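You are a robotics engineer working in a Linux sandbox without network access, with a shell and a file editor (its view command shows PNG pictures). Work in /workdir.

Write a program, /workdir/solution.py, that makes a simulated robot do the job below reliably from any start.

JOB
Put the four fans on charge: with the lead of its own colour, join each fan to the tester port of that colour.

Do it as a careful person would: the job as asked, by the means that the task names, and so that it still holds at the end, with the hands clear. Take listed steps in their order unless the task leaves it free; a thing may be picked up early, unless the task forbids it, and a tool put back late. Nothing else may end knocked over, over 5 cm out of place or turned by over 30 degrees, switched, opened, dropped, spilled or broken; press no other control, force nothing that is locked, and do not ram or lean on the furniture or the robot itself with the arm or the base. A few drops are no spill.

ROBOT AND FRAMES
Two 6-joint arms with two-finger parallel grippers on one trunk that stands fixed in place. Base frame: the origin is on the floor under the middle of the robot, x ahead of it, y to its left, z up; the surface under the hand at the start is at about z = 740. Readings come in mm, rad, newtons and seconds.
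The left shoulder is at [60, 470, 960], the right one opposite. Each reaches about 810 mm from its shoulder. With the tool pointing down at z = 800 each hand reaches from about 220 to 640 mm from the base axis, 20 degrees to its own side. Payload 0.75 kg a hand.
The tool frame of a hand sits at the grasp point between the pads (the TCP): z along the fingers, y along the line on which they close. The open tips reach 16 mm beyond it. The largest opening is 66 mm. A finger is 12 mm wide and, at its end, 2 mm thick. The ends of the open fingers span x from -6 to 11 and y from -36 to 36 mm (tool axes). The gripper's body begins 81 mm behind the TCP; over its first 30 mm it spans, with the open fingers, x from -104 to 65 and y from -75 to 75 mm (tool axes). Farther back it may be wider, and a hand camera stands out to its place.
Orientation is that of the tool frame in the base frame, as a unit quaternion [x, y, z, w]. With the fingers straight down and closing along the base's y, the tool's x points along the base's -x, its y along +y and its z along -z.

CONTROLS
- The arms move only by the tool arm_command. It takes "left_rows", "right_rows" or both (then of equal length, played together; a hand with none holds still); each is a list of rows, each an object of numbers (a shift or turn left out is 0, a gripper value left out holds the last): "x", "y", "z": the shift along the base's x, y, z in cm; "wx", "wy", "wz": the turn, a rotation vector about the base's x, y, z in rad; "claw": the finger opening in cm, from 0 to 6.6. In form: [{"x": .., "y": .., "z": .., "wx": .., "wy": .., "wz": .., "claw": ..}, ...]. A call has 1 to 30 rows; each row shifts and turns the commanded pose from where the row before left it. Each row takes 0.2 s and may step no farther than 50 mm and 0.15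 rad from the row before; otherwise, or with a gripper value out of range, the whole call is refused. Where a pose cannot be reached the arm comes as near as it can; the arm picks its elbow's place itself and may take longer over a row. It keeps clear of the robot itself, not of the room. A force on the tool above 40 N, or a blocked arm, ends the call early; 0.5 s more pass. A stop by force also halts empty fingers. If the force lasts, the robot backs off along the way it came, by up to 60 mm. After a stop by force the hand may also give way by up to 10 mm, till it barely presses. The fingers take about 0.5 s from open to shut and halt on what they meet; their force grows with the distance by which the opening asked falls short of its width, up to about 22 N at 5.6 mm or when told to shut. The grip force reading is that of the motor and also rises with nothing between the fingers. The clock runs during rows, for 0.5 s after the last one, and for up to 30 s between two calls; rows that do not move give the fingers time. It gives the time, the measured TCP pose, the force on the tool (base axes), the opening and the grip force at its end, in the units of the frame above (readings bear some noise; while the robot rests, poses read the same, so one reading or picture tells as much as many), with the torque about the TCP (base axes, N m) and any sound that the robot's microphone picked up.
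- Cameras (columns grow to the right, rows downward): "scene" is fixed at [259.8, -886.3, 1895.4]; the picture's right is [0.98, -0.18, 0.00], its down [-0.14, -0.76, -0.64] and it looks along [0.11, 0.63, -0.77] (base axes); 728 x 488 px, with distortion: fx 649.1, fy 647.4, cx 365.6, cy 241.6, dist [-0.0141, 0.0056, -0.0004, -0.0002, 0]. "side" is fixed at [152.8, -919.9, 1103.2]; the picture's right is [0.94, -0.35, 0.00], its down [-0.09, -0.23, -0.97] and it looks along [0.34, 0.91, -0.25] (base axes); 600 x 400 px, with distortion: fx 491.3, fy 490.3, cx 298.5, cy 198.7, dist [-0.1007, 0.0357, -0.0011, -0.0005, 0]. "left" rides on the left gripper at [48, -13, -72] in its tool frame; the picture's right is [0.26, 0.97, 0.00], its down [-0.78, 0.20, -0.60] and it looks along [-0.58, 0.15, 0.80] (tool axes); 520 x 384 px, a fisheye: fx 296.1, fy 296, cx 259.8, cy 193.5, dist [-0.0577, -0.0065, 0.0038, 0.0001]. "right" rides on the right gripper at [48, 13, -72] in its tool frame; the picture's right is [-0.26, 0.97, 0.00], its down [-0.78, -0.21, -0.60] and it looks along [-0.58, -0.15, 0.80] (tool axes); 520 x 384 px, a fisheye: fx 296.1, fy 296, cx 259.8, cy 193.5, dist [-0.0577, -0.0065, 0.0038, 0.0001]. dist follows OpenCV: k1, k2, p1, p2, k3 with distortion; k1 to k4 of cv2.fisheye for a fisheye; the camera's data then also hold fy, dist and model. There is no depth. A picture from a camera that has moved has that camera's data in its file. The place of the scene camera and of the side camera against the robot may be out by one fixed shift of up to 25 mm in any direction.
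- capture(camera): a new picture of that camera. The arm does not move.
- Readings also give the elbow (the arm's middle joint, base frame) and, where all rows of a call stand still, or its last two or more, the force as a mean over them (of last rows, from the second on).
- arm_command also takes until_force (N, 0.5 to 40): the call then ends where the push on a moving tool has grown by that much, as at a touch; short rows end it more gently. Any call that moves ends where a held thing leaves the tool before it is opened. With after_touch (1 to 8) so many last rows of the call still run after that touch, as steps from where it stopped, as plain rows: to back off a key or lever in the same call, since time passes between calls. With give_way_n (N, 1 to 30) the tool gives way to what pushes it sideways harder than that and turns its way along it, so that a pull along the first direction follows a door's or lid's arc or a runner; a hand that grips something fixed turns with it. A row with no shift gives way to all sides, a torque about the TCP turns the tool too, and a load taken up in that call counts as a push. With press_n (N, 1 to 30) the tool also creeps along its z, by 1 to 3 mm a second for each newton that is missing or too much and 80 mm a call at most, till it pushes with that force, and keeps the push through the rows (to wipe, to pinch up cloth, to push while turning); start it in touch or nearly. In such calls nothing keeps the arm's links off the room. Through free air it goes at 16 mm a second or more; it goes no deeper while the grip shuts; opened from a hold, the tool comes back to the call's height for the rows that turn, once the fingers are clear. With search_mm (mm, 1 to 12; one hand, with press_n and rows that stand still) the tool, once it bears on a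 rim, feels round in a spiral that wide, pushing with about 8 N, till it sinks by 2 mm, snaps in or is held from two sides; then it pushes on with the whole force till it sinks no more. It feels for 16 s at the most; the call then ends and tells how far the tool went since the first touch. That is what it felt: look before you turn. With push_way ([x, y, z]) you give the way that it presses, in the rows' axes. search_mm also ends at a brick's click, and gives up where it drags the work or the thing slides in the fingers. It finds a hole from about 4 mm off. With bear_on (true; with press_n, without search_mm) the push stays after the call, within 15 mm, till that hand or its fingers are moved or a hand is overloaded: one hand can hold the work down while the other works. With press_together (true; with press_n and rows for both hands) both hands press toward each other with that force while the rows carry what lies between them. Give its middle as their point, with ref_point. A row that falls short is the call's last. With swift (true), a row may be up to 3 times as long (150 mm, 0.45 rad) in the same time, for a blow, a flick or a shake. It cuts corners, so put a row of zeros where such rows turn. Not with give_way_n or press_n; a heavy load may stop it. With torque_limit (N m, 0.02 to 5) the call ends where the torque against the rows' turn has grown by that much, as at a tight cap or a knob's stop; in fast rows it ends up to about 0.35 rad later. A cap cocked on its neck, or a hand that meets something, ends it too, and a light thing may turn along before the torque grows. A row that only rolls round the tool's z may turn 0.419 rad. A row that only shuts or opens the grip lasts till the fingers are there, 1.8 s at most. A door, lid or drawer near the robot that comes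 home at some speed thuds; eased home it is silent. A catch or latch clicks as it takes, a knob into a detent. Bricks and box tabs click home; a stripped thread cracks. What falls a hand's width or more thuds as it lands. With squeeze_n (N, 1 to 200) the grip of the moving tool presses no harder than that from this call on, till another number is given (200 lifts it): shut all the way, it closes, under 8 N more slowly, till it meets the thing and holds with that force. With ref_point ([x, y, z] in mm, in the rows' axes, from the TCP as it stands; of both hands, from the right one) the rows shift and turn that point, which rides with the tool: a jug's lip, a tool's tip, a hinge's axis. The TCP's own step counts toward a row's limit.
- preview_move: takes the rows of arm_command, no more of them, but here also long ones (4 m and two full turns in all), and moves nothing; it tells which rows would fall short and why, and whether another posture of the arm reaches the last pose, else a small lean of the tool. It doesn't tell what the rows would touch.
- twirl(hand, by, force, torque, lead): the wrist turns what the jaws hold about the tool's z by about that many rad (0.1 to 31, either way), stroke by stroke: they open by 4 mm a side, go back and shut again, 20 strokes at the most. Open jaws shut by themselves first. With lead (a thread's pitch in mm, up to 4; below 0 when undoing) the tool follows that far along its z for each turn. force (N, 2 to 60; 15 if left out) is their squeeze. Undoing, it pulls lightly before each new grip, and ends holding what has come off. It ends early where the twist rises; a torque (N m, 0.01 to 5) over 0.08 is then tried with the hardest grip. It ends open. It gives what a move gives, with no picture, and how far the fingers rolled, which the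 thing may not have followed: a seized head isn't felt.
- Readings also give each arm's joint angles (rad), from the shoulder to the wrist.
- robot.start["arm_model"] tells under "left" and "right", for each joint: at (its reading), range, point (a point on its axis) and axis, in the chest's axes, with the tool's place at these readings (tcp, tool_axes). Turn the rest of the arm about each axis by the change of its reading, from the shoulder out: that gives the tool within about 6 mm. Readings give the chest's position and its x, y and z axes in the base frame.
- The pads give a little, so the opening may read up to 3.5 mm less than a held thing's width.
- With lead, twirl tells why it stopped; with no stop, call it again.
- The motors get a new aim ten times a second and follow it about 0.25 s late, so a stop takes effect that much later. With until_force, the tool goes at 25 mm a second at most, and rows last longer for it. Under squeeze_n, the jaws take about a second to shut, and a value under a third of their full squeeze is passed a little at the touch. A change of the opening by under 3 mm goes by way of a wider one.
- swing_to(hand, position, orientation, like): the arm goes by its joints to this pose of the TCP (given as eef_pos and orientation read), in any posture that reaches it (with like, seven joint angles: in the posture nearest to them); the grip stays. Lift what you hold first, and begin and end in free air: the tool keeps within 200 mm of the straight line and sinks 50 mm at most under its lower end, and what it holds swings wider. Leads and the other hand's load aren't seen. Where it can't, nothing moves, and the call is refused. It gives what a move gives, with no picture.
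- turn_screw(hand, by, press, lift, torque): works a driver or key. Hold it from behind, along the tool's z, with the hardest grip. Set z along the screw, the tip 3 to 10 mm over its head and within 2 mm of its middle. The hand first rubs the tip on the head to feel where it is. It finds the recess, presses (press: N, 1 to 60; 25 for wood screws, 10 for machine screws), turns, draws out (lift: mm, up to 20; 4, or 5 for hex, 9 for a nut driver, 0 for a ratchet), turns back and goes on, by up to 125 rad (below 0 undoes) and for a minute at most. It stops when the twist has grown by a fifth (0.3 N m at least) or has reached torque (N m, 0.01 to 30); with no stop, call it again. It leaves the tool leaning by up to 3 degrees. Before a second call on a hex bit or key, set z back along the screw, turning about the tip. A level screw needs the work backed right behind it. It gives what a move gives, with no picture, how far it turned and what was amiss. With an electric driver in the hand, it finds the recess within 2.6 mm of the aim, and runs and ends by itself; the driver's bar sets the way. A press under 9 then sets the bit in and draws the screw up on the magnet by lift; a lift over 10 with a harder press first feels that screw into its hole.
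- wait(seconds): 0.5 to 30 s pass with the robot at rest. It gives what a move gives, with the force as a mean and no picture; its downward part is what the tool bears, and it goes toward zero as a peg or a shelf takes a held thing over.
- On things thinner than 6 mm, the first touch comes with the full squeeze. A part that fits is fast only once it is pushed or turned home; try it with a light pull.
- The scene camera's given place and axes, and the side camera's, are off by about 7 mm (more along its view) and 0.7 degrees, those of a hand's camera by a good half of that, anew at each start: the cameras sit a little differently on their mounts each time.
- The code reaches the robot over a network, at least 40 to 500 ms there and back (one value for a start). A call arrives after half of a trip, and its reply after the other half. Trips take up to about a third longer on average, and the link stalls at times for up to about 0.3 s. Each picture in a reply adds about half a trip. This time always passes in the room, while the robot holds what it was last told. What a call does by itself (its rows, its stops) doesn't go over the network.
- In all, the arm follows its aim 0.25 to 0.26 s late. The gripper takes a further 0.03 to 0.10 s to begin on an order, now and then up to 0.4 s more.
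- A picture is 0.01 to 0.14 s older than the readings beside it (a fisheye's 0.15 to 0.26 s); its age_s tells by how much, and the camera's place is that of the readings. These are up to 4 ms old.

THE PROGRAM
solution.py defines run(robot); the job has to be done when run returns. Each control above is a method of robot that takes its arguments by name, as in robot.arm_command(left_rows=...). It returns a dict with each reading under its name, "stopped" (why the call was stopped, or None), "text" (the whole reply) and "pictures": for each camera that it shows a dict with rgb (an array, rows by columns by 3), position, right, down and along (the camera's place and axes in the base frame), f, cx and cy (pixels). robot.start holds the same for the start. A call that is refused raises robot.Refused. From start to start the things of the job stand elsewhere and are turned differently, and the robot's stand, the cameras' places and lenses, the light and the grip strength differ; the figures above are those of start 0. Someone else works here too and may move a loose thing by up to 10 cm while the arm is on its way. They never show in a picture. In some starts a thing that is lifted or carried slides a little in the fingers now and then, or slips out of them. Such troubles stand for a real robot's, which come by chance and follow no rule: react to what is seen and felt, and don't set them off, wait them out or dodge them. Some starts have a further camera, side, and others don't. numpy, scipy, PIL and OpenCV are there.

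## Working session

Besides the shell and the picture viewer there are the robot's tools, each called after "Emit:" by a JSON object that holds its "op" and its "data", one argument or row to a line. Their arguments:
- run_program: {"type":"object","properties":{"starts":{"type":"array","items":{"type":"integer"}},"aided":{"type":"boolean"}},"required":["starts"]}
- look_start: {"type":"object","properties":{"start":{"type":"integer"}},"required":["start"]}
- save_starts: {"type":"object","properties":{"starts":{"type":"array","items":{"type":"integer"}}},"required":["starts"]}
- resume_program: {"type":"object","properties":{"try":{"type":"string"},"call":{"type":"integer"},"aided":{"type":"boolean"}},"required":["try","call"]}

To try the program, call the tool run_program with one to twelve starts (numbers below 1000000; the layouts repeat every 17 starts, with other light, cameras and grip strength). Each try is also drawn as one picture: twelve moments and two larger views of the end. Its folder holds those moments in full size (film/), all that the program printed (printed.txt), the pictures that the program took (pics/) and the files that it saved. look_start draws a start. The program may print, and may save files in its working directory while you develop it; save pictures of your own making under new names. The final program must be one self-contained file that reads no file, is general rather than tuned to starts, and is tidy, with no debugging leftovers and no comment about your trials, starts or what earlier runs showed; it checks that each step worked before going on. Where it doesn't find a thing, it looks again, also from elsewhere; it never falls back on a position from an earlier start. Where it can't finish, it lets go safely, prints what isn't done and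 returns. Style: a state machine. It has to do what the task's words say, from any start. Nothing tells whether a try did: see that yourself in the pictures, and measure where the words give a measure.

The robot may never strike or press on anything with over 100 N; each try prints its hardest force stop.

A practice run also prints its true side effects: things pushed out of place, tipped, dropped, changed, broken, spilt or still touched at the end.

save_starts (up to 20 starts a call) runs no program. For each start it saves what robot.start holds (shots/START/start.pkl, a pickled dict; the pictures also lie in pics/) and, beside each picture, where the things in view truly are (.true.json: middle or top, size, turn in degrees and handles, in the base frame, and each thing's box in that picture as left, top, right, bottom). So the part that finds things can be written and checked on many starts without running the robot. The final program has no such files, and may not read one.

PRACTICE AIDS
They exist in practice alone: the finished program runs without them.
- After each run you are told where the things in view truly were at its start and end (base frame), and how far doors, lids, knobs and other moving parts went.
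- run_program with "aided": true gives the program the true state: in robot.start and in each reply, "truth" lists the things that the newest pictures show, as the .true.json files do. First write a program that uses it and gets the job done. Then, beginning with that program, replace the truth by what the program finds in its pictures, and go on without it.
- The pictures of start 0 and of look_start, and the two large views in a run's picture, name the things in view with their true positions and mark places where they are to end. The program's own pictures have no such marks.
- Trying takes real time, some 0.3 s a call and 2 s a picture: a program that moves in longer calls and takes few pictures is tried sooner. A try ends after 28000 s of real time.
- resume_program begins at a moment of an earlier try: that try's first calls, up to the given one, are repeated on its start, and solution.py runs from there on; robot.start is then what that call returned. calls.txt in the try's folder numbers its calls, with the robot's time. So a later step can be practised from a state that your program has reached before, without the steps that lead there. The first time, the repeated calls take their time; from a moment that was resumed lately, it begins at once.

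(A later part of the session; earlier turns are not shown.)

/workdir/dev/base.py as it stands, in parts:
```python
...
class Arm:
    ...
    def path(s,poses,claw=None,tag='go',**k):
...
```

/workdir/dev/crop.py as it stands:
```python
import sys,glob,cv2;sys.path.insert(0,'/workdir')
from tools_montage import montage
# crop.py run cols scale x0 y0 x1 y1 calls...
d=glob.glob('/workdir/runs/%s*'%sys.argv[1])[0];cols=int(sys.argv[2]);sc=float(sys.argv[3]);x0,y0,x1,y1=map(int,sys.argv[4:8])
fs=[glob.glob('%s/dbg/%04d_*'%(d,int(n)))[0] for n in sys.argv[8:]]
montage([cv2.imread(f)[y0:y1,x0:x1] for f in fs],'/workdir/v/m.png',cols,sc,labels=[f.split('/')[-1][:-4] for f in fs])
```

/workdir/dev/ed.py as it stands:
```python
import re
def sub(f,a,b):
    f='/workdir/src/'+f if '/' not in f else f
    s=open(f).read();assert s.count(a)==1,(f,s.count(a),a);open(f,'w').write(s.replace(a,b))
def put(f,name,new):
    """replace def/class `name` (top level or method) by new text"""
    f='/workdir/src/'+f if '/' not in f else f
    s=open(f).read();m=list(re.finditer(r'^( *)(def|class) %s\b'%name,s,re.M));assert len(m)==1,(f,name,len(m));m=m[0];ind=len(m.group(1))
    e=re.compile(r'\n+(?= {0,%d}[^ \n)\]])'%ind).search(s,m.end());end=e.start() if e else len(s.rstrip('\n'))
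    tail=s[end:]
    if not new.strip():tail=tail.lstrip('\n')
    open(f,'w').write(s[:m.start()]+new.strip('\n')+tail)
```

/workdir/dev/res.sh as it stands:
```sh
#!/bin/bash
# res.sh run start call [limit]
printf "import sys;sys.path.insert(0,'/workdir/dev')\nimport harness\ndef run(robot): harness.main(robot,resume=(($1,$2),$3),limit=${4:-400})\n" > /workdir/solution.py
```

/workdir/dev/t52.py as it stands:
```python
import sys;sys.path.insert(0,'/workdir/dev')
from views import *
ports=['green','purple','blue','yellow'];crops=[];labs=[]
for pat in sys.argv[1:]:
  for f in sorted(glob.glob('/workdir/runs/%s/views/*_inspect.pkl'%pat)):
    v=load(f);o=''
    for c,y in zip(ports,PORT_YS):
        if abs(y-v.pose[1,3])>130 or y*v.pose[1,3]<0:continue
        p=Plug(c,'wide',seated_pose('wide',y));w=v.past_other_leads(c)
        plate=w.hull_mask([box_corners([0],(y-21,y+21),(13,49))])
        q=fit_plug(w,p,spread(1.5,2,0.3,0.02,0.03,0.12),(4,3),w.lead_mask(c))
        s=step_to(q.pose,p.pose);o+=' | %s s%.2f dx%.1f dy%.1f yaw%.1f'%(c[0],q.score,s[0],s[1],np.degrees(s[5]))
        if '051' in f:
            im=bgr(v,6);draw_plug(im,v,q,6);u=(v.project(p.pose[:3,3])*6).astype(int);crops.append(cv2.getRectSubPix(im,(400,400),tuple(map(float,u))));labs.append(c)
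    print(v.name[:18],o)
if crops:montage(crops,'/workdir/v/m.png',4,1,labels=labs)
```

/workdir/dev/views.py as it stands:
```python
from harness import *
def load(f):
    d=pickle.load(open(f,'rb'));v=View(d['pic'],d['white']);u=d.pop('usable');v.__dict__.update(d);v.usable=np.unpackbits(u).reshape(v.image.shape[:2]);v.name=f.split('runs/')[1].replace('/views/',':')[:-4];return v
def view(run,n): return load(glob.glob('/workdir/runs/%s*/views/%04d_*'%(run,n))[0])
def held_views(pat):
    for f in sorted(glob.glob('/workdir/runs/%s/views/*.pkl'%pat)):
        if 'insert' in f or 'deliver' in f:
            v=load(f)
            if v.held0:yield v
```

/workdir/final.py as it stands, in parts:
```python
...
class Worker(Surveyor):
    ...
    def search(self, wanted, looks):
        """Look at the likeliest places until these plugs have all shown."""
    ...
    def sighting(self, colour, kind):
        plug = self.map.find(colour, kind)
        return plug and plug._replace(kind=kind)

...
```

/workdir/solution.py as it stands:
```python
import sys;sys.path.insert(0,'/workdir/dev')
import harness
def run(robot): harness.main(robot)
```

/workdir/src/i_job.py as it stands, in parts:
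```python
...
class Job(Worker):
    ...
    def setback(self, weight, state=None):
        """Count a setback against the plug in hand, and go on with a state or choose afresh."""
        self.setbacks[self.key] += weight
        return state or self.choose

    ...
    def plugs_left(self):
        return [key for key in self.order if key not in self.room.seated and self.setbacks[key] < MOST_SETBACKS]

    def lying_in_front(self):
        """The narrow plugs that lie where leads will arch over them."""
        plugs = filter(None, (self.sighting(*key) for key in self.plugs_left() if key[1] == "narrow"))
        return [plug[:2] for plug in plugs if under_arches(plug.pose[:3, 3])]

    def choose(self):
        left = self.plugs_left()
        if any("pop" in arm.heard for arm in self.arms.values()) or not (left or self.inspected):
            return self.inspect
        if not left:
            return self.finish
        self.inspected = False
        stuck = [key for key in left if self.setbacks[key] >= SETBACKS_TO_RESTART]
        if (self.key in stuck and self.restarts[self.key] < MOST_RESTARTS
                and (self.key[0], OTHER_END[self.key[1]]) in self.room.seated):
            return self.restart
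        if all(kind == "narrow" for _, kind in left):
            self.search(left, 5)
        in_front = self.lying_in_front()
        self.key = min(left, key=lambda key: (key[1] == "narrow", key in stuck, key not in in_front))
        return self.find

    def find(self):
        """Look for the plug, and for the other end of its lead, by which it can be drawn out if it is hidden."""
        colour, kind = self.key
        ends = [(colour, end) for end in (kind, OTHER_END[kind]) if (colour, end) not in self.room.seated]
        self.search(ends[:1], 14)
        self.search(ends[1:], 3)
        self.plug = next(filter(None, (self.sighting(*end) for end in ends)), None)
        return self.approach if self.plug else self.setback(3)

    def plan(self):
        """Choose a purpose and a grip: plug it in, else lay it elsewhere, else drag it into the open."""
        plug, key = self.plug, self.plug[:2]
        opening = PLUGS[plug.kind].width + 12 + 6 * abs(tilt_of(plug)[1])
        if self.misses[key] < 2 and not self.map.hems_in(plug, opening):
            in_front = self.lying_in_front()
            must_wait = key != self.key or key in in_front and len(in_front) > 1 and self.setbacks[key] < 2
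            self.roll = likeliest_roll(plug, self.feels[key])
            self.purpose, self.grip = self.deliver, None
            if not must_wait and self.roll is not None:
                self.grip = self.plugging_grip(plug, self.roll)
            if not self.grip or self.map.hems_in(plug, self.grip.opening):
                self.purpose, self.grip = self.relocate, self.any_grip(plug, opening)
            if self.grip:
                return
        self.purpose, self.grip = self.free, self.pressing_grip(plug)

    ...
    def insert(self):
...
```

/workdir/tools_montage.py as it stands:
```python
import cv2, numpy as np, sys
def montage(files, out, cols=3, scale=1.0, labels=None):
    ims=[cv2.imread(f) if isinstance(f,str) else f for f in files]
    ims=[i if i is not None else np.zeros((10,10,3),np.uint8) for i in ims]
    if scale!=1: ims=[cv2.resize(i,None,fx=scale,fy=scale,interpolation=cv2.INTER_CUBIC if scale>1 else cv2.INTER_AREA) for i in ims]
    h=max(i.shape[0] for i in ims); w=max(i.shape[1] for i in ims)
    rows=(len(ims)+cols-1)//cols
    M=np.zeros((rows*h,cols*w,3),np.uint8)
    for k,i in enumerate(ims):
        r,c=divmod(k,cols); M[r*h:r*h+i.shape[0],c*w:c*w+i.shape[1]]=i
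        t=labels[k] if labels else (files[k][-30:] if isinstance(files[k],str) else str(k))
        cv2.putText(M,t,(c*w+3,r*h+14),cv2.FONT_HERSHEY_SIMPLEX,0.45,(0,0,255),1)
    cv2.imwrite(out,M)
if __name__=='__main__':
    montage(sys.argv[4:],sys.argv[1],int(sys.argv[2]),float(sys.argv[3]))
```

```bash
cd /workdir; cp old/final_v1.py solution.py; bash dev/brief.sh 056_ | grep -vE '^[0-9]+ [a-z]{2}\(0.0\)\.* A[0-9]+\[[^]]*\]\.* pick[0-9]+\[[^]]*\] g[0-9.]+ IN\.*( inspect.*finish[0-9]+)?$' | grep -v ^END | sed -E 's/ shows:[a-z]+T//g' | cut -c1-420
```

```text
#### 056_start154
.........
113 gw(0.0)...... A135[gw 147,180,3 y43]. free138[147,180,2 y43 s1.00 fre l] drag[154, 287]
145 gw(0.5). A148[gw 151,200,3 y40]. free153[154,197,3 y40 s0.90 fre l] drag[158, 294]
160 gw(1.0). A163[gw 154,269,3 y29]. pick166[154,269,3 y28 s1.00 rel l] g15.0@-12 relocate177 handy[40,400 y90]
187 gw(1.5). A190[gw 40,399,6 y78]. pick193[42,402,4 y78 s0.89 del l] g15.2 IN
342 bn(0.0) A342[bn 12,-316,4 y-44].. A348[bn -11,-287,5 y-46]. pick351[-11,-286,4 y-45 s0.91 del r] g11.9 IN
383 gn(0.0) A383[gn 144,298,10 y39 p1 r34]. pick390[146,300,7 y45 p-10 r92 s0.73 rel l] g7.2 relocate402 wring.
423 gn(0.5) A423[gn 170,388,8 y50 p-21 r-9]. pick428[174,388,7 y41 p0 r-32 s0.92 del l] g12.0@-28 IN
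#### 056_start156
.....
60 gw(0.0) A60[gw 170,209,5 y-24]. pick65[171,208,5 y-24 s0.91 rel l] g15.0@-11 draw_out relocate80 handy[115,300 y-22]
90 gw(0.5)... A99[gw 116,293,13 y3 p26 r-1]. pick102[121,297,7 y-11 p18 r0 s0.92 del l] g14.6 draw_out IN
178 yw(0.0) A178[yw 40,-252,4 y-9].. free186[42,-248,4 y-12 s0.61 fre r] drag[-1, -326]
194 yw(0.5). A197[yw 16,-303,4 y-30]. pick200[18,-303,4 y-30 s0.89 del r] g14.9 IN
274 bn(0.0) A274[bn -2,-353,4 y-50]. free279[1,-350,4 y-52 s0.97 fre r] drag[-73, -391].
290 bn(0.5) A290[bn -70,-382,4 y-72]. pick293[-70,-382,3 y-72 s1.00 del r] g11.8 IN
358 pn(0.0) A358[pn -68,334,3 y58]. free363[-68,334,6 y55 s0.89 fre l] drag[-146, 287].
374 pn(0.5) A374[pn -141,290,5 y52]. pick377[-139,291,4 y53 s0.79 del l] g11.9 IN
407 gn(0.0) A407[gn -51,332,7 y36 p1 r106]. A410[gn -24,252,11 y-44 p12 r-52].. A416[gn -51,332,4 y36]. A419[gn -91,343,10 y51 p6 r-63]. pick422[-91,345,8 y48 p2 r-63 s0.89 del l] g7.3 A435[gn -93,348,9 y48 p6 r-62]. pick437[-88,347,10 y56 p-2 r74 s0.77 rel l] blind g7.5 relocate448 wring.
468 gn(2.2) A468[gn -179,436,5 y81]. pick472[-178,436,4 y81 p2 r-15 s0.92 rel l] g12.1 relocate483 handy[-135,475 y90].
495 gn(2.7) A495[gn -143,468,5 y70]. pick498[-143,469,3 y70 s1.00 del l] g11.8 IN inspect529 finish537
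#### 056_start159
......
60 gw(0.0) A60[gw 46,321,5 y12]. pick65[46,320,3 y13 s1.00 del l] CABLE71L g15.0 IN
220 gn(0.0) A220[gn -39,214,10 y36 p11 r-30]. pick223[-35,213,3 y44 s0.92 del l] CABLE229L g11.7 IN
264 bn(0.0) A264[bn 33,-344,5 y-49]. pick269[34,-344,6 y-50 s0.86 del r] g11.7 MISS IN
349 pn(0.0) A349[pn -9,277,3 y77]. A354[pn -10,241,9 y44 p0 r68].. pick360[-9,242,7 y44 p-6 r-74 s0.83 rel l] g7.6@-11 relocate372 wring.
392 pn(1.0) A392[pn 22,359,4 y66]. pick395[24,355,11 y63 s0.80 del l] g12.4 IN inspect426 finish434
#### 056_start160
goFAIL[-100, -60, 150]......
170 bw(0.0) A170[bw 128,-287,4 y-5]. pick173[128,-287,2 y-5 s1.00 rel r] g14.9 relocate184 handy[-110,-125 y68]
193 bw(0.5). A198[bw -108,-122,5 y63]. pick203[-109,-120,11 y57 p23 r-38 s0.92 rel l] g16.7 relocate215 wring
232 bw(1.0).. A240[bw 90,-322,5 y-18].. A246[bw -12,-192,4 y63].. free252[-12,-192,4 y63 s0.53 fre r] drag[-105, -193]
260 bw(2.0). A263[bw -60,-224,8 y36 p3 r89]. pick266[-57,-221,9 y38 p-8 r87 s0.88 rel r] g8.2 relocate277 wring
295 bw(2.5).. A301[bw -82,-202,4 y17]. pick306[-82,-201,2 y16 s0.83 del l] blind g7.9 A320[bw -82,-201,2 y16]. pick330[-80,-199,7 y-1 p0 r127 s0.92 del l] blind gFAIL0.1@-40
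345 bw(3.7). A356[bw -75,-209,6 y-13]. pick365[-74,-210,6 y-12 p-2 r133 s0.92 del l] gFAIL0.1@-39
380 bw(4.7). A389[bw 30,-300,4 y-22].. A395[bw -72,-223,5 y-16]. free398[-73,-221,8 y-16 p1 r-66 s0.92 fre r] drag[-77, -309]
406 bw(5.7). A409[bw -74,-250,11 y-15 p3 r-56]. pick416[-73,-249,7 y-16 p0 r-53 s0.89 del l] gFAIL0.0@-37
439 bw(6.7).. A447[bw 32,-307,3 y-11].. A453[bw -73,-257,4 y-16]. pick458[-73,-257,4 y-23 p0 r-13 s0.73 del l] CABLE464R g17.2 A479[bw -71,-254,5 y-21 p0 r-21]. pick482[-72,-252,6 y-20 p1 r-31 s0.86 del l] gFAIL0.0@-29
497 bw(8.4)... A508[bw 32,-310,4 y-10].. A514[bw -73,-262,4 y-20]. free517[-75,-264,8 y-19 s0.88 fre r] drag[-79, -353]
524 bw(9.4). A527[bw -70,-273,5 y-17]. pick532[-71,-273,6 y-17 s0.84 del l] CABLE538R CABLE546R !549:STOP gFAIL0.0
556 bw(10.4) gomiss[0, 5, -9].. A564[bw -62,-264,3 y-8]. pick569[-64,-265,5 y-8 s0.84 del l] CABLE575LR g14.6 IN...
621 yn(0.0) A621[yn -14,-222,3 y-28]. pick626[-12,-221,2 y-27 s1.00 rel r] g11.8 relocate637 handy[-85,-300 y-68].
649 bn(0.0) A649[bn -16,-254,4 y-61].. pick655[-16,-252,6 y-62 s1.00 rel r] g12.0 relocate665 handy[15,-375 y-68].
677 bn(0.5) A677[bn 2,-280,4 y-44]. pick680[2,-280,4 y-44 s0.94 del r] g11.7 IN
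712 yn(0.5) A712[yn -84,-298,4 y-63]. pick717[-82,-300,2 y-63 s1.00 del l] g12.0 IN
751 pn(0.0) A751[pn -40,288,8 y49 p6 r54] gomiss[8, -1, -3]. pick754[-41,287,5 y49 s0.83 del l] g12.1 IN
785 gn(0.0) A785[gn 9,243,3 y64].. pick791[9,242,5 y64 s1.00 rel l] g11.8 relocate802 handy[-10,475 y68].
814 gn(0.5) A814[gn -28,432,5 y76]. pick817[-27,433,4 y76 s0.91 del l] g11.9 IN inspect848 finish854
#### 056_start164
goFAIL[-100, -60, 150]....
54 gw(0.0) A54[gw -58,184,4 y-4]. pick59[-60,181,4 y-4 s1.00 del l] g14.7 draw_out IN
93 pw(0.0) A93[pw 64,422,4 y-21]. free96[62,419,4 y-20 s0.97 fre l] drag[152, 419]
104 pw(0.5). A107[pw 145,421,4 y-16]. pick110[146,421,4 y-16 s0.97 del l] g14.8 IN
181 bw(0.0) A181[bw 96,-317,4 y14]. pick184[97,-317,4 y14 s1.00 rel r] g15.1 relocate196 handy[-85,-25 y68]
205 bw(0.5). A210[bw -84,-25,4 y74]. pick213[-86,-26,4 y73 s0.89 del l] g14.7 IN..
253 yn(0.0) A253[yn -53,-215,4 y-3]. pick256[-51,-215,2 y-3 s1.00 rel r] g11.9 relocate266 handy[-160,-250 y-68].
313 yn(0.5) A313[yn -156,-248,4 y-71].. A321[yn -90,-311,3 y-151]. pick330[-98,-299,8 y-109 p20 r2 s0.92 rel r] g11.7 relocate341 handy[-160,-250 y-68].
353 yn(1.5) A353[yn -147,-245,4 y-101]. pick358[-148,-246,3 y-100 s0.94 del l] g11.9 IN
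388 pn(0.0) A388[pn -21,314,4 y31]. free391[-22,312,3 y31 s0.85 fre l] drag[56, 353].
401 pn(0.5) A401[pn 54,354,3 y40]. pick404[53,352,5 y38 s0.97 del l] g11.9 BADHOLD418[2,-1 p-17] relocate418 handy[15,400 y68].
430 pn(2.0) A430[pn 19,378,5 y79]. pick435[18,379,6 y78 p1 r34 s0.92 del l] g12.1@27 IN
469 gn(0.0) A469[gn -54,294,5 y69].. A475[gn -106,260,5 y92]. pick478[-106,260,5 y92 s0.97 del l] g11.9 IN inspect509 finish517
#### 056_start171
........
68 gw(0.0) A68[gw 146,181,4 y43]. free71[147,180,4 y43 s1.00 fre l] drag[156, 291]
79 gw(0.5).. A85[gw 142,223,4 y44]. pick88[142,221,6 y44 s1.00 rel l] g15.2@-12 draw_out relocate104 handy[40,375 y90]
114 gw(1.0). A117[gw 45,384,5 y166].. free123[44,396,7 y139 p5 r36 s0.68 fre l] drag[-4, 474]
131 gw(1.5). A134[gw 31,418,11 y171 p15 r-38].. pick140[31,418,11 y171 p15 r-38 s0.42 del l] CABLE146LR g16.1 BADHOLD165[3,9 p16] relocate165 wring
183 gw(3.0). A186[gw -94,480,6 y43]. pick191[-93,482,7 y44 p1 r18 s0.92 del l] g14.9@17 IN
352 yn(0.0) A352[yn -87,-204,3 y-21]. pick357[-88,-205,4 y-21 s0.92 del r] CABLE362R g11.7 IN
428 pn(0.0) A428[pn -100,244,4 y72]. pick433[-97,244,5 y72 s0.85 del l] CABLE438R CABLE446R g12.0 IN
470 gn(0.0) A470[gn -66,272,4 y52]. A473[gn -38,236,4 y15]. pick476[-37,236,4 y15 s0.92 del l] g11.5 MISS IN inspect526 finish534
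#### 056_start173
.........
71 gw(0.0) A71[gw 172,208,4 y-23]. pick74[171,207,4 y-24 s1.00 rel l] g15.0@-11 draw_out relocate89 handy[115,300 y-22]
98 gw(0.5). A101[gw 116,298,14 y-11 p37 r8]. pick106[117,296,9 y-15 p18 r-1 s0.81 del l] g15.0 IN
137 pw(0.0) A137[pw 28,401,4 y-33]. A141[pw 54,434,4 y-1]. pick144[54,435,3 y-1 s0.97 del l] g14.9 IN
177 yw(0.0) A177[yw 39,-248,4 y-12].. free185[40,-248,4 y-13 s0.64 fre r] drag[-2, -324]
193 yw(0.5). A196[yw 29,-274,5 y-22]. pick199[32,-276,3 y-22 s0.94 del r] g15.3 IN
389 pn(0.0) A389[pn -36,258,12 y-10 p31 r-25]. pick393[-32,248,4 y32 p0 r-20 s0.80 del l] g11.8@-17 IN.....
440 gn(0.0).................
495 gn(3.0).................
550 gn(6.0)............ restart588 g14.9 !601:pop unplug !603:pop draw_out MISS IN inspect640 shows:pnF shows:pnF shows:pnF straighten654 g15.2 !667:pop unplug MISS IN.
707 pn(1.0) A707[pn -57,418,8 y79 p19 r2]. pick710[-57,417,4 y79 s0.94 del l] g11.5 IN
#### 056_start176
......
60 gw(0.0) A60[gw 44,321,4 y13]. pick65[45,320,5 y13 s0.94 del l] CABLE71L g14.9 IN
137 yw(0.0) A137[yw 29,-298,3 y27]. A142[yw 11,-253,3 y25]. pick145[12,-254,3 y25 s0.97 del r] g15.0 IN
218 gn(0.0) A218[gn -38,213,4 y44]. pick221[-36,214,4 y44 s0.92 del l] CABLE227L g11.8 IN
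268 bn(0.0) A268[bn 32,-343,5 y-49]. pick273[33,-344,4 y-49 s0.91 del r] g12.0 MISS IN
356 pn(0.0) A356[pn -6,281,5 y74].. A364[pn -17,232,13 y47 p0 r91]. free369[-16,232,6 y46 p1 r94 s0.89 fre l] drag[-17, 320].
379 pn(1.0) A379[pn -28,290,5 y51]. pick382[-25,285,8 y45 p1 r-35 s0.83 rel l] g14.2 relocate393 wring.
413 pn(1.5) A413[pn 10,390,5 y71]. pick416[11,387,8 y72 s0.94 del l] g11.7 IN inspect448 finish456
#### 056_start177
goFAIL[-100, -60, 150]......
169 bw(0.0) A169[bw 128,-287,4 y-4]. pick172[128,-288,3 y-5 s1.00 rel r] g14.8 relocate183 handy[-110,-125 y68]
192 bw(0.5). A197[bw -109,-115,5 y75]. pick203[-111,-113,9 y68 p22 r-33 s0.92 rel l] g7.7 relocate222 wring
239 bw(1.0).. A247[bw -142,301,4 y95]. pick252[-144,300,7 y90 s0.86 del l] g14.9 draw_out IN...
336 bn(0.0) A336[bn 20,282,4 y57]. pick340[20,280,2 y58 s0.97 rel l] g11.9 relocate350 handy[-35,325 y68].
362 bn(0.5) A362[bn -34,306,4 y80]. pick365[-34,306,3 y80 s1.00 del l] g11.9 IN
429 gn(0.0) A429[gn 1,236,4 y69].. free437[1,235,6 y69 s0.92 fre l] drag[4, 334].
447 gn(0.5) A447[gn -7,311,5 y72]. pick450[-6,311,3 y72 s1.00 del l] g12.2 IN inspect480 finish486
#### 056_start181
goFAIL[-100, -60, 150]....
54 gw(0.0) A54[gw -62,182,5 y-4]. pick59[-61,180,4 y-5 s1.00 del l] g14.8 draw_out IN
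131 yw(0.0) A131[yw -57,-216,4 y18]. A136[yw -69,-168,4 y18]. pick139[-70,-170,4 y18 s1.00 del r] g14.4 IN
171 bw(0.0) A171[bw 99,-318,5 y14]. pick174[97,-317,3 y14 s1.00 rel r] g14.8 relocate185 handy[-85,-25 y68]
194 bw(0.5). A199[bw -85,-27,4 y77]. pick202[-85,-28,5 y75 s0.87 del l] g14.8 IN..
242 yn(0.0) A242[yn -52,-216,4 y-1]. pick245[-51,-216,3 y-1 s1.00 rel r] g11.7 relocate256 handy[-185,-250 y-90].
302 yn(0.5) A302[yn -179,-246,5 y-89].. A310[yn -129,-304,4 y-162]. pick316[-132,-296,10 y-112 p24 r-6 s0.92 rel r] g11.9 relocate327 handy[-185,-250 y-90].
339 yn(1.5) A339[yn -169,-242,7 y-114 p7 r75]. pick344[-171,-245,5 y-113 s0.89 del l] g11.9 IN
377 pn(0.0) A377[pn 3,302,5 y49]. pick382[1,297,5 y48 p1 r-19 s0.89 del l] g11.8@-17 IN
```

```bash
cd /workdir; awk '/== relocate call 266/,/== pick call 330/' runs/056_start164/out.txt | cut -c1-190; sed -n 267,313p runs/056_start164/calls.txt | awk '{printf "%s %s %s; ", $1,$2,substr($4,1,3)}'; python3 dev/crop.py 056_start160 4 0.62 270 60 770 480 306 312 330 336 365 371 416 422 464 488 538 546
```

```text
== relocate call 266 t=334 ('yellow', 'narrow') sb 0.0 
  handy 0.0 [-160.  -250.     4.3] ypr[-67.5   0.    0. ]
== choose call 275 t=349 ('yellow', 'narrow') sb 0.5 
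  look_at [-165. -245.]
  look 278 eye [-214. -261.  248.] bn -42,-228,-39 s0.94 | yn -155,-247,-71 s0.84
== find call 278 t=355 ('blue', 'narrow') sb 0.0 
== approach call 278 t=355 ('blue', 'narrow') sb 0.0 bn [ -42.5 -228.9    3.8] ypr[-39.6  -0.    0. ] s0.94 d299
  look 281 eye [ -97. -167.   92.] bn -44,-228,-39 s1.00
== pick call 281 t=362 ('blue', 'narrow') sb 0.0 bn [ -44.1 -228.1    4.1] ypr[-39.7   0.6  -0.2] s1.00 d119 deliver right c0.5
  straddle bn [ -43.6 -228.9    4.2] ypr[-39.7  -0.7   0.6] s0.94 d92 tip [ -46.85 -227.43    0.8 ] rel [-3.45 -0.9   0.8 ] F [-4.1 -5.   3.3]
  grasp True w 11.5 hand roll 0
  lifted w 11.5 [ 3.3 -0.   4.3] ypr[0.  0.3 0. ]
== deliver call 292 t=372 ('blue', 'narrow') sb 0.0 
== insert call 294 t=376 ('blue', 'narrow') sb 0.0 
  track 295 True 82 83 [ 0.   -0.4  -0.07]
  held 295 True [2.7 0.2 4.1] ypr[-0.1  0.3 -0.3] s0.90 w 11.5
  track 299 True 63 64 [0.03 0.12 0.06]
  held 299 True [ 3.1 -0.   3.8] ypr[ 0.4 -1.3 -0.4] s0.90 w 11.5
  fan [-0.2  -0.18  0.03] 10 10
    creep [-6.9  0.3  0.2] F [-3.9 -5.6 -1.3] w 11.5
    creep [-2.2  1.1  0.1] F [-5.1 -5.2  0.5] w 11.5
    creep [0.9 1.9 0.8] F [-8.2 -7.1  2. ] w 11.5
    push [1.6 1.6 1. ] F [-10.3  -5.1   2.3] w 11.5
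    push [3.  1.4 0.9] F [-12.6  -5.4   1.6] w 11.5
    push [4.4 0.8 1.1] F [-17.4  -6.1   0.3] w 11.5
   !call 306 stopped None heard snap 
    push [ 7.3 -0.1  0.9] F [-16.9  -2.1  -0.4] w 11.5
  push_home True held ('blue', 'narrow')
== choose call 313 t=397 ('blue', 'narrow') sb 0.0 
== find call 313 t=397 ('yellow', 'narrow') sb 0.5 
== approach call 313 t=397 ('yellow', 'narrow') sb 0.5 yn [-155.8 -247.7    3.9] ypr[-71.4  -0.   -0.1] s0.84 d250
  look 318 eye [-189. -171.   95.] 
  look 320 eye [-189. -170.   91.] yn -90,-310,-151 s0.60
== approach call 321 t=412 ('yellow', 'narrow') sb 1.0 yn [ -90.1 -310.6    2.7] ypr[-151.     0.3   -1.9] s0.60 d193
  look 328 eye [ -35. -294.  114.] yn -97,-299,-108 s0.92 p19 r2
== pick call 330 t=443 ('yellow', 'narrow') sb 1.0 yn [ -97.5 -299.3    7.6] ypr[-108.6   19.8    2.2] s0.92 d123 relocate right c0.5
267 337.5 pre; 268 341.1 arm; 269 341.3 pre; 270 343.5 arm; 271 344.7 arm; 272 345.9 arm; 273 347.2 arm; 274 347.3 pre; 275 348.7 arm; 276 349.5 pre; 277 355.1 arm; 278 355.2 cap; 279 356.9 pre; 280 362.1 arm; 281 362.2 cap; 282 362.5 pre; 283 364.0 arm; 284 365.2 arm; 285 365.3 pre; 286 366.7 arm; 287 366.8 cap; 288 368.1 arm; 289 369.5 arm; 290 370.3 arm; 291 370.4 pre; 292 371.9 arm; 293 372.9 pre; 294 375.9 arm; 295 376.0 cap; 296 376.2 pre; 297 379.4 arm; 298 380.8 arm; 299 380.9 cap; 300 382.1 arm; 301 383.1 arm; 302 384.1 arm; 303 385.7 arm; 304 387.3 arm; 305 389.0 arm; 306 390.6 arm; 307 390.7 pre; 308 392.9 arm; 309 394.2 arm; 310 394.3 pre; 311 395.5 arm; 312 395.6 pre; 313 396.6 arm; Traceback (most recent call last):
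  File "/workdir/dev/crop.py", line 5, in <module>
    fs=[glob.glob('%s/dbg/%04d_*'%(d,int(n)))[0] for n in sys.argv[8:]]
        ~~~~~~~~~~~~~~~~~~~~~~~~~~~~~~~~~~~~~^^^
IndexError: list index out of range
```

```bash
cd /workdir; python3 dev/crop.py 056_start160 4 0.62 270 60 770 480 $(ls runs/056_start160/dbg | grep -E 'pick|approach' | awk '$0>"0304" && $0<"0425"' | cut -c1-4 | head -16)
```

```text
(no output)
```

View /workdir/v/m.png

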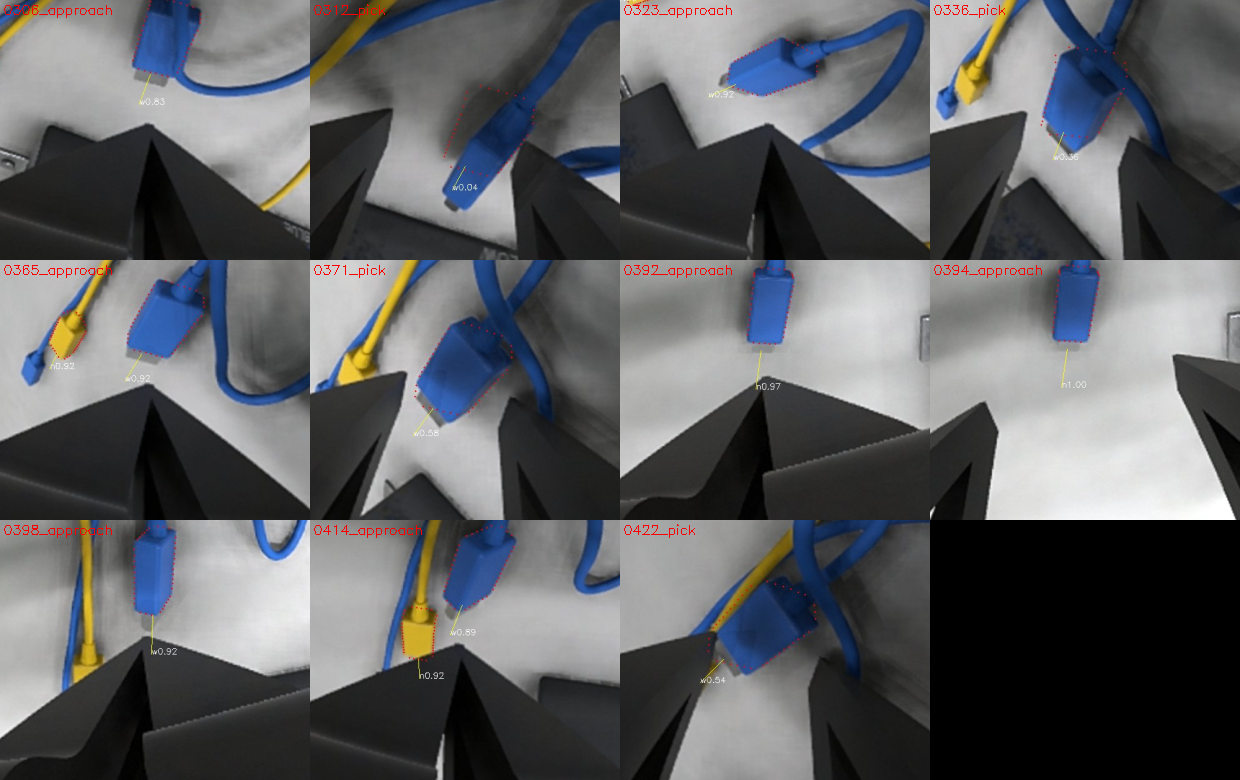

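```bash
cd /workdir; cat > dev/t65.py <<'P'
import re,glob,sys,collections
C=collections.defaultdict(collections.Counter)
for f in sorted(glob.glob('/workdir/runs/0[4-9]*/out.txt')):
    if int(f.split('/')[-2][:3])<int(sys.argv[1]):continue
    B=open(f).read().split('\n== ')
    for i,b in enumerate(B):
        if not b.startswith('pick'):continue
        h=b.split('\n')[0];kind='wide' if ' sb ' in h and h.split(' sb ')[1].split()[1][1]=='w' else 'narrow'
        pur='del' if ' deliver ' in h else 'rel'
        m=re.search(r'grasp (\w+) w ([-\d.]+) hand roll (-?\d+)',b)
        if not m:C[pur,kind,'?']['nostraddle']+=1;continue
        r=abs(int(m.group(3)));r=0 if r<14 else 17 if r<23 else 28 if r<34 else 40
        w=float(m.group(2))+.9;W=16 if kind=='wide' else 13
        res='FAIL' if m.group(1)=='False' else 'sides' if abs(w-W)<1.2 else 'corner' if w>W else 'edge'
        if pur=='del' and res=='sides':
            nxt=' '.join(B[i+1:i+3]);res+=':IN' if 'push_home True' in nxt else ':slip' if 'left the tool' in b+nxt else ':bad'
        C[pur,kind,r][res]+=1
for k in sorted(C,key=str):print(k,dict(C[k]))
P
python3 dev/t65.py 44; grep -E "straddle|grasp" runs/056_start160/out.txt | sed -n 15,32p | cut -c1-170
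```

```text
('del', 'narrow', '?') {'nostraddle': 3}
('del', 'narrow', 0) {'sides:IN': 142, 'sides:slip': 2, 'edge': 18, 'sides:bad': 6, 'corner': 5, 'FAIL': 1}
('del', 'narrow', 17) {'edge': 1, 'sides:IN': 4}
('del', 'narrow', 28) {'FAIL': 6, 'sides:IN': 3}
('del', 'narrow', 40) {'sides:IN': 2, 'FAIL': 1}
('del', 'wide', '?') {'nostraddle': 8}
('del', 'wide', 0) {'sides:IN': 143, 'edge': 6, 'sides:slip': 1, 'sides:bad': 6, 'corner': 1, 'FAIL': 1}
('del', 'wide', 17) {'sides:IN': 1}
('del', 'wide', 28) {'sides:IN': 1, 'FAIL': 1}
('del', 'wide', 40) {'FAIL': 4}
('rel', 'narrow', 0) {'sides': 27, 'edge': 31, 'corner': 3}
('rel', 'wide', 0) {'sides': 21, 'edge': 10, 'corner': 2}
  straddle blind tip [ -79.93 -199.22   10.53] rel [-0.38  0.05 10.53] F [-1.3  4.7  5.4]
  grasp False w 0.1 hand roll -40
  straddle bw [ -72.5 -213.3    4.1] ypr[-11.3  -5.7 134.5] s0.58 d97 tip [ -75.49 -209.79    9.44] rel [-3.62  2.87  9.44] F [-1.4  3.7  4.2]
  grasp False w 0.1 hand roll -39
  straddle bw [ -76.  -252.5    6.8] ypr[-22.8  -0.5 -53. ] s0.67 d93 tip [ -79.66 -252.69    8.08] rel [-3.26 -1.6   8.08] F [-0.8  5.1  2.6]
  grasp False w 0.0 hand roll -37
  straddle bw [ -71.3 -254.3    5.4] ypr[-21.3  -0.5 -20.6] s0.89 d89 tip [ -71.52 -251.51    1.99] rel [-1.22  2.47  1.99] F [-3.7  8.3  4.6]
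  grasp True w 17.2 hand roll 0
  straddle bw [ -73.2 -254.8    5.2] ypr[-18.5  -1.4 -31.6] s0.58 d93 tip [ -73.85 -252.41    6.63] rel [-1.36  2.03  6.63] F [-2.6  7.1  5. ]
  grasp False w 0.0 hand roll -29
  straddle bw [ -69.2 -270.7    3.6] ypr[-18.4   0.4  -9.9] s0.89 d92 tip [ -70.69 -270.44    4.24] rel [-1.53 -0.26  4.24] F [ 0.6 -2.1  0.9]
  grasp False w 0.0 hand roll 0
  straddle bw [ -64.8 -263.4    5.1] ypr[ -9.6   3.6 -11.3] s0.68 d88 tip [ -64.46 -263.28    1.01] rel [0.32 0.19 1.01] F [-0.3  2.4  2. ]
  grasp True w 14.6 hand roll 0
  straddle yn [ -11.5 -220.9    3.3] ypr[-26.8   0.1   0.9] s0.82 d95 tip [ -15.5  -219.15    1.9 ] rel [-4.31 -0.25  1.9 ] F [-1.8 -2.6  2.3]
  grasp True w 11.8 hand roll 0
  straddle bn [ -16.  -251.6    5.5] ypr[-61.7  -0.5   0.9] s0.96 d92 tip [ -19.4  -248.23    4.97] rel [-4.6  -1.34  4.97] F [-2.6 -1.1  3.1]
  grasp True w 12.0 hand roll 0
```

```bash
cd /workdir; cat > /tmp/e3.py <<'P'
import sys;sys.path.insert(0,'/workdir/dev')
from ed import *
sub('i_job.py','if not must_wait and self.roll is not None:','if not must_wait and self.roll is not None and self.misses[key] < 1:')
sub('i_job.py','"""Choose a purpose and a grip: plug it in, else lay it elsewhere, else drag it into the open."""','"""Choose a purpose and a grip: plug it in; after a miss, lay it elsewhere; else drag it into the open."""')
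P
python3 /tmp/e3.py; awk '/== choose call 2[5-9][0-9] /,/== find call 495/' runs/056_start173/out.txt | grep -E "look [0-9]|^== (find|pick)" | cut -c1-130 | head -48
```

```text
  look 269 eye [ -31. -334.  246.] bn -2,-351,-51 s1.00 | yn 2,-322,-28 s1.00
  look 274 eye [-27. 399. 246.] pn -33,247,26 s0.73
  look 277 eye [ -0. 534. 247.] 
  look 280 eye [-86. 279. 237.] 
  look 283 eye [ 18. 336. 235.] 
== find call 283 t=369 ('blue', 'narrow') sb 0.0 
  look 288 eye [ -52. -269.   92.] bn -1,-351,-51 s0.97 | yn 4,-323,-29 s1.00
== pick call 288 t=377 ('blue', 'narrow') sb 0.0 bn [  -1.4 -351.5    3.7] ypr[-51.5   1.6  -0.1] s0.97 d130 deliver right c0.5
  look 324 eye [-48. 542. 246.] 
  look 327 eye [-10. 476. 245.] 
  look 330 eye [-152.  135.  246.] pn -32,249,33 s0.73
  look 333 eye [-276.  211.  246.] 
  look 336 eye [ -3. 361. 237.] 
== find call 336 t=432 ('yellow', 'narrow') sb 0.0 
  look 341 eye [ -71. -265.   90.] yn 5,-323,-29 s1.00
== pick call 341 t=441 ('yellow', 'narrow') sb 0.0 yn [   5.6 -323.     2.9] ypr[-29.2  -0.1  -0. ] s1.00 d129 deliver right c0.5
  look 377 eye [-47. 539. 246.] 
  look 380 eye [-10. 476. 245.] 
  look 383 eye [-216.  172.  246.] 
  look 386 eye [ -3. 358. 235.] 
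  look 389 eye [-161.  468.  246.] pn -36,258,-10 s0.53
== find call 389 t=501 ('purple', 'narrow') sb 0.0 
  look 392 eye [-127.  263.   91.] pn -32,247,31 s0.80 p0 r-20
== pick call 393 t=512 ('purple', 'narrow') sb 0.0 pn [-32.5 247.6   4.4] ypr[ 31.8   0.4 -20. ] s0.80 d129 deliver left c0.5
  look 428 eye [-49. 536. 246.] 
  look 431 eye [-10. 472. 247.] 
  look 434 eye [-221.  172.  247.] 
  look 437 eye [ 34. 296. 294.] 
  look 440 eye [-162.  464.  247.] 
== find call 440 t=566 ('green', 'narrow') sb 0.0 
  look 443 eye [-59. 543. 247.] 
  look 446 eye [-13. 480. 246.] 
  look 449 eye [-230.  177.  246.] 
  look 452 eye [ 34. 300. 294.] 
  look 455 eye [-170.  467.  249.] 
  look 458 eye [-136.  181.  245.] 
  look 461 eye [-186.  210.  180.] 
  look 464 eye [149. 359. 236.] 
  look 467 eye [ 32. 410. 246.] 
  look 470 eye [-124.  119.  222.] 
  look 475 eye [  66. -362.  237.] 
  look 478 eye [-133. -245.  245.] 
  look 483 eye [-46. 546. 246.] 
  look 486 eye [-11. 482. 246.] 
  look 489 eye [-225.  178.  246.] 
  look 492 eye [-169.  206.  222.] 
  look 495 eye [-166.  472.  247.] 
== find call 495 t=642 ('green', 'narrow') sb 3.0 
```

```bash
cd /workdir; python3 dev/crop.py 056_start173 2 0.6 0 0 1040 768 274 437 464 467
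```

```text
(no output)
```

View /workdir/v/m.png

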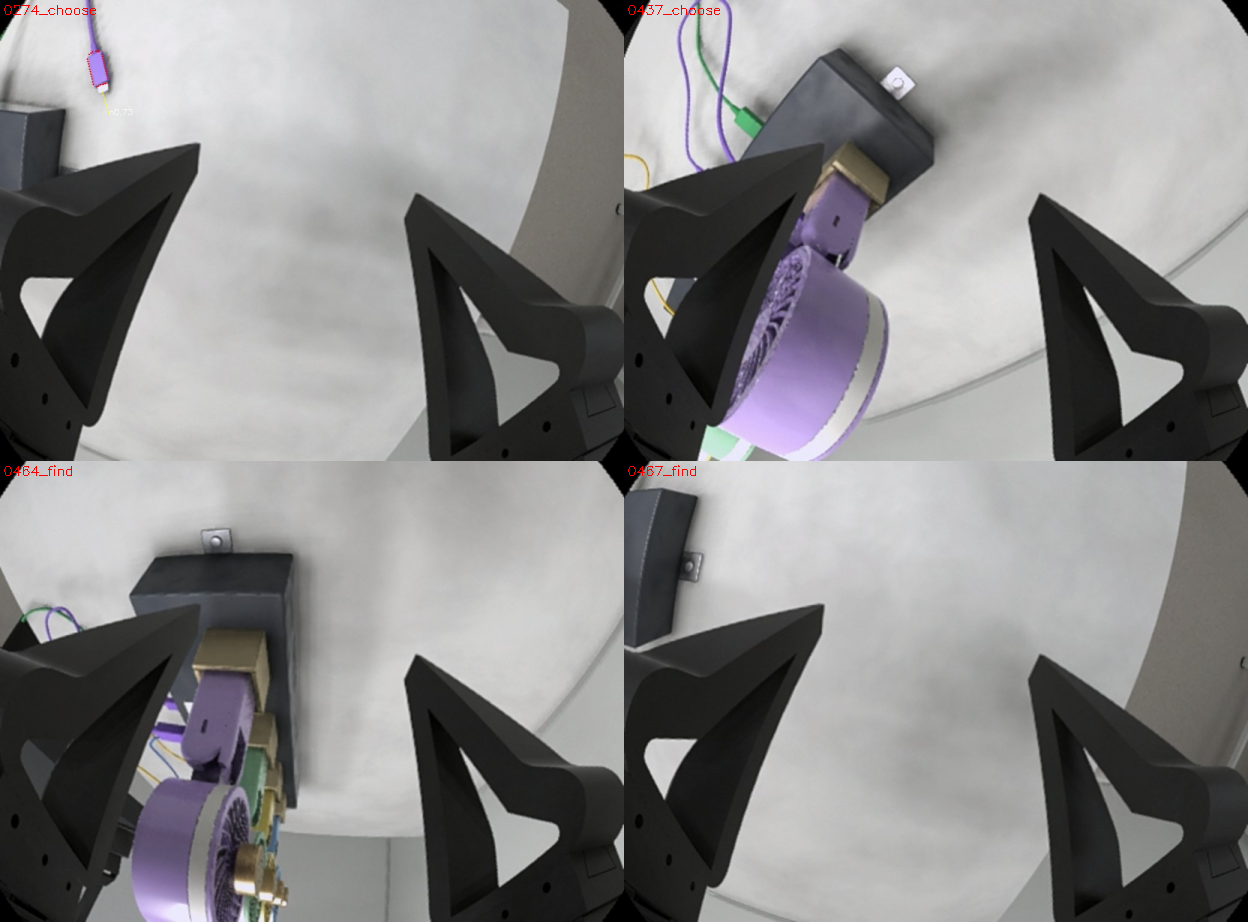

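```bash
cd /workdir; python3 dev/crop.py 056_start173 2 0.6 0 0 1040 768 333 449; awk '/== find call 71 /,/== find call 177/' runs/056_start173/out.txt | grep -E "look [0-9]|^== (find|pick|rel)|draw|handy" | cut -c1-150
```

```text
== find call 71 t=86 ('green', 'wide') sb 0.0 
  look 74 eye [106. 231. 121.] gw 171,207,-23 s1.00 | gn 151,163,-24 s0.85
== pick call 74 t=93 ('green', 'wide') sb 0.0 gw [171.2 207.    3.7] ypr[-23.7   0.2  -0.2] s1.00 d136 relocate left c2.7
  draw_out True [ 39.78 540.91 432.28]
== relocate call 89 t=114 ('green', 'wide') sb 0.0 
  handy 0.0 [115.  300.    4.7] ypr[-22.5   0.    0. ]
== find call 98 t=127 ('green', 'wide') sb 0.5 
  look 101 eye [ 46. 275. 327.] gw 115,297,-11 s0.80 | gn -17,567,66 s0.69 | pn 28,400,-32 s1.00 | pn 55,443,-32 s0.78
  look 104 eye [ 21. 306.  90.] gw 117,296,-15 s0.81 p18 r0
== pick call 106 t=140 ('green', 'wide') sb 0.5 gw [117.  296.1   8.7] ypr[-15.4  18.3  -0.7] s0.81 d126 deliver left c0.6
== find call 137 t=177 ('purple', 'wide') sb 0.0 
  look 141 eye [-57. 442.  90.] pn 33,394,-9 s0.94 | pw 53,434,0 s0.92
  look 144 eye [-38. 439.  92.] pn 32,395,-10 s1.00 | pw 54,434,-1 s0.97
== pick call 144 t=188 ('purple', 'wide') sb 0.5 pw [ 54.4 434.6   3.2] ypr[-1.4  0.4  0. ] s0.97 d128 deliver left c0.8
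== find call 177 t=228 ('yellow', 'wide') sb 0.0 
```

View /workdir/v/m.png

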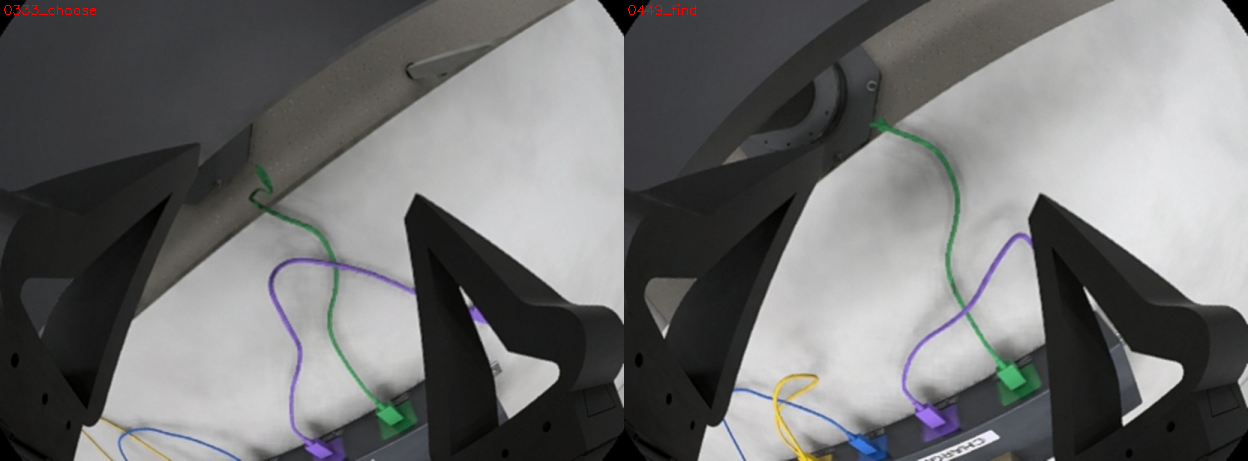

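```bash
cd /workdir; cat > dev/t66.py <<'P'
import sys;sys.path.insert(0,'/workdir/dev')
from harness import *
import re
n=0
for d in sorted(glob.glob('/workdir/runs/0[4-9]*')):
    if int(d.split('/')[-1][:3])<44 or not os.path.exists(d+'/out.txt'):continue
    t=open(d+'/out.txt').read()
    if '== prepare' not in t:continue
    m=re.search(r"== find call (\d+) t=\d+ \('\w+', 'narrow'\)",t)
    if not m:continue
    job,name=pickle.load(open(d+'/ck/%04d.pkl'%int(m.group(1)),'rb'));n+=1
    for c in HUES:
        if not job.sighting(c,'narrow'):
            later=re.search(r"look (\d+) .*%sn "%c[0],t[m.end():]);tr=job.map.traces[c]
            print(d[14:],c,'at',m.group(1),'seen',later and later.group(1),'edge',tr[:,:2].any(),'restart' if '== restart' in t else '')
print(n)
P
python3 dev/t66.py
```

```text
046_start103 green at 399 seen 446 edge False 
056_start173 green at 283 seen 707 edge False restart
36
```

```bash
cd /workdir; cat > /tmp/e4.py <<'P'
import sys;sys.path.insert(0,'/workdir/dev')
from ed import *
sub('i_job.py','''    def choose(self):
        left = self.plugs_left()
''','''    def choose(self):
        """Decide which plug is next. One that is lost is sought while few leads arch over the ports."""
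        left = self.plugs_left()
''')
sub('i_job.py','''        in_front = self.lying_in_front()
        self.key = min(left, key=lambda key: (key[1] == "narrow", key in stuck, key not in in_front))
''','''        in_front = self.lying_in_front()
        lost = [key for key in left if key[1] == "narrow" and not self.sighting(*key)]
        self.key = min(left, key=lambda key: (key[1] == "narrow", key in stuck, key not in lost, key not in in_front))
''')
sub('i_job.py','return self.approach if self.plug else self.setback(3)','return self.approach if self.plug else self.setback(4)')
P
python3 /tmp/e4.py; python3 dev/build.py; cp -r src old/src_v11; ls runs/056_start173/ck | awk '$0>"0255" && $0<"0290"' | tr '\n' ' '; grep -E "^== " runs/056_start173/out.txt | awk '$4>255 && $4<290' | cut -c1-60
```

```text
lines 2165 long []
0266.pkl 0283.pkl 0288.pkl == choose call 266 t=348 ('blue', 'wide') sb 0.0 
== find call 283 t=369 ('blue', 'narrow') sb 0.0 
== approach call 283 t=369 ('blue', 'narrow') sb 0.0 bn [  -
== pick call 288 t=377 ('blue', 'narrow') sb 0.0 bn [  -1.4 
```

```bash
cd /workdir; bash dev/res.sh 56 173 266
```

```text
(no output)
```

Emit:
{"op": "resume_program", "data": {
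  "try": "056_start173",
  "call": 266
}}

```text
start 173: the program ran to its end; ended at 785 s after 317 calls; force stops 0; side effects: none; picture: runs/057_start173/film.png
truly, at the start (base frame, mm): purple lead middle [402.0, 535.0, 742.0]; purple wide plug middle [516.0, 491.0, 744.0], turned -122.0 degrees; purple narrow plug middle [489.0, 451.0, 744.0], turned -122.0 degrees; green lead middle [565.0, 321.0, 743.0]; green wide plug middle [631.0, 259.0, 744.0], turned -114.0 degrees; green narrow plug middle [611.0, 216.0, 744.0], turned -114.0 degrees; yellow lead middle [382.0, -181.0, 742.0]; yellow wide plug middle [502.0, -198.0, 744.0], turned -103.0 degrees; yellow narrow plug middle [493.0, -212.0, 744.0], turned -102.0 degrees; blue lead middle [454.0, -292.0, 742.0]; blue wide plug middle [564.0, -344.0, 744.0], turned -125.0 degrees; blue narrow plug middle [535.0, -381.0, 744.0], turned -128.0 degrees; hand fan middle [555.0, 209.0, 898.0], turned -90.0 degrees; hand fan middle [555.0, -109.0, 898.0], turned -90.0 degrees; hand fan middle [555.0, 103.0, 898.0], turned -90.0 degrees; hand fan middle [555.0, -3.0, 898.0], turned -90.0 degrees
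truly, at the end (base frame, mm): purple lead middle [395.0, 190.0, 780.0]; purple wide plug middle [446.0, 94.0, 771.0], turned -96.0 degrees; purple narrow plug middle [511.0, 209.0, 871.0], turned -90.0 degrees; green lead middle [419.0, 171.0, 787.0]; green wide plug middle [447.0, 175.0, 771.0], turned -90.0 degrees; green narrow plug middle [511.0, 103.0, 870.0], turned 90.0 degrees; yellow lead middle [382.0, -8.0, 808.0]; yellow wide plug middle [448.0, -75.0, 771.0], turned -90.0 degrees; yellow narrow plug middle [512.0, -3.0, 871.0], turned -90.0 degrees; blue lead middle [385.0, -88.0, 791.0]; blue wide plug middle [448.0, 8.0, 771.0], turned -90.0 degrees; blue narrow plug middle [511.0, -109.0, 871.0], turned -90.0 degrees; hand fan middle [555.0, 209.0, 898.0], turned -90.0 degrees
seated 8 t=785 sb=2.5
```

```bash
cd /workdir; cp old/final_v1.py solution.py; bash dev/brief.sh 057_ | sed -E 's/ shows:[a-z]+T//g' | cut -c1-420; python3 dev/t52.py '057_*'; python3 dev/crop.py 057_start173 2 0.6 0 0 1040 768 $(ls runs/057_start173/dbg | grep -E 'inspect' | cut -c1-4 | tail -2)
```

```text
#### 057_start173
.....
283 gn(0.0)..................
337 gn(4.0)............ restart375 g15.3 !388:pop unplug draw_out IN.
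417 bn(0.0) A417[bn -3,-351,5 y-51]. pick422[-1,-352,3 y-50 s0.88 del r] g12.1 IN
453 yn(0.0) A453[yn 4,-323,3 y-29]. pick456[6,-323,3 y-29 s1.00 del r] g11.8 IN
489 pn(0.0) A489[pn -33,248,6 y36 p-13 r-8].. shows:pnF.
500 pn(0.5) A500[pn -105,418,4 y94]. pick503[-105,417,4 y94 s1.00 del l] g12.1 IN
534 gn(0.0) A534[gn -46,462,3 y30]. A537[gn -53,414,4 y39]. pick540[-52,414,4 y39 s1.00 del l] g11.9 IN inspect571 finish579
END seated 8 calls 583 t 785.4 {('green', 'wide'): 0.5, ('purple', 'wide'): 0.5, ('yellow', 'wide'): 0.5, ('green', 'narrow'): 0.5, ('purple', 'narrow'): 0.5}
057_start173:0574_  | g s0.43 dx0.0 dy-0.2 yaw-1.8 | p s0.57 dx0.2 dy1.9 yaw-3.4
057_start173:0579_  | b s0.42 dx-0.1 dy1.3 yaw0.3 | y s0.57 dx2.4 dy0.3 yaw2.0
```

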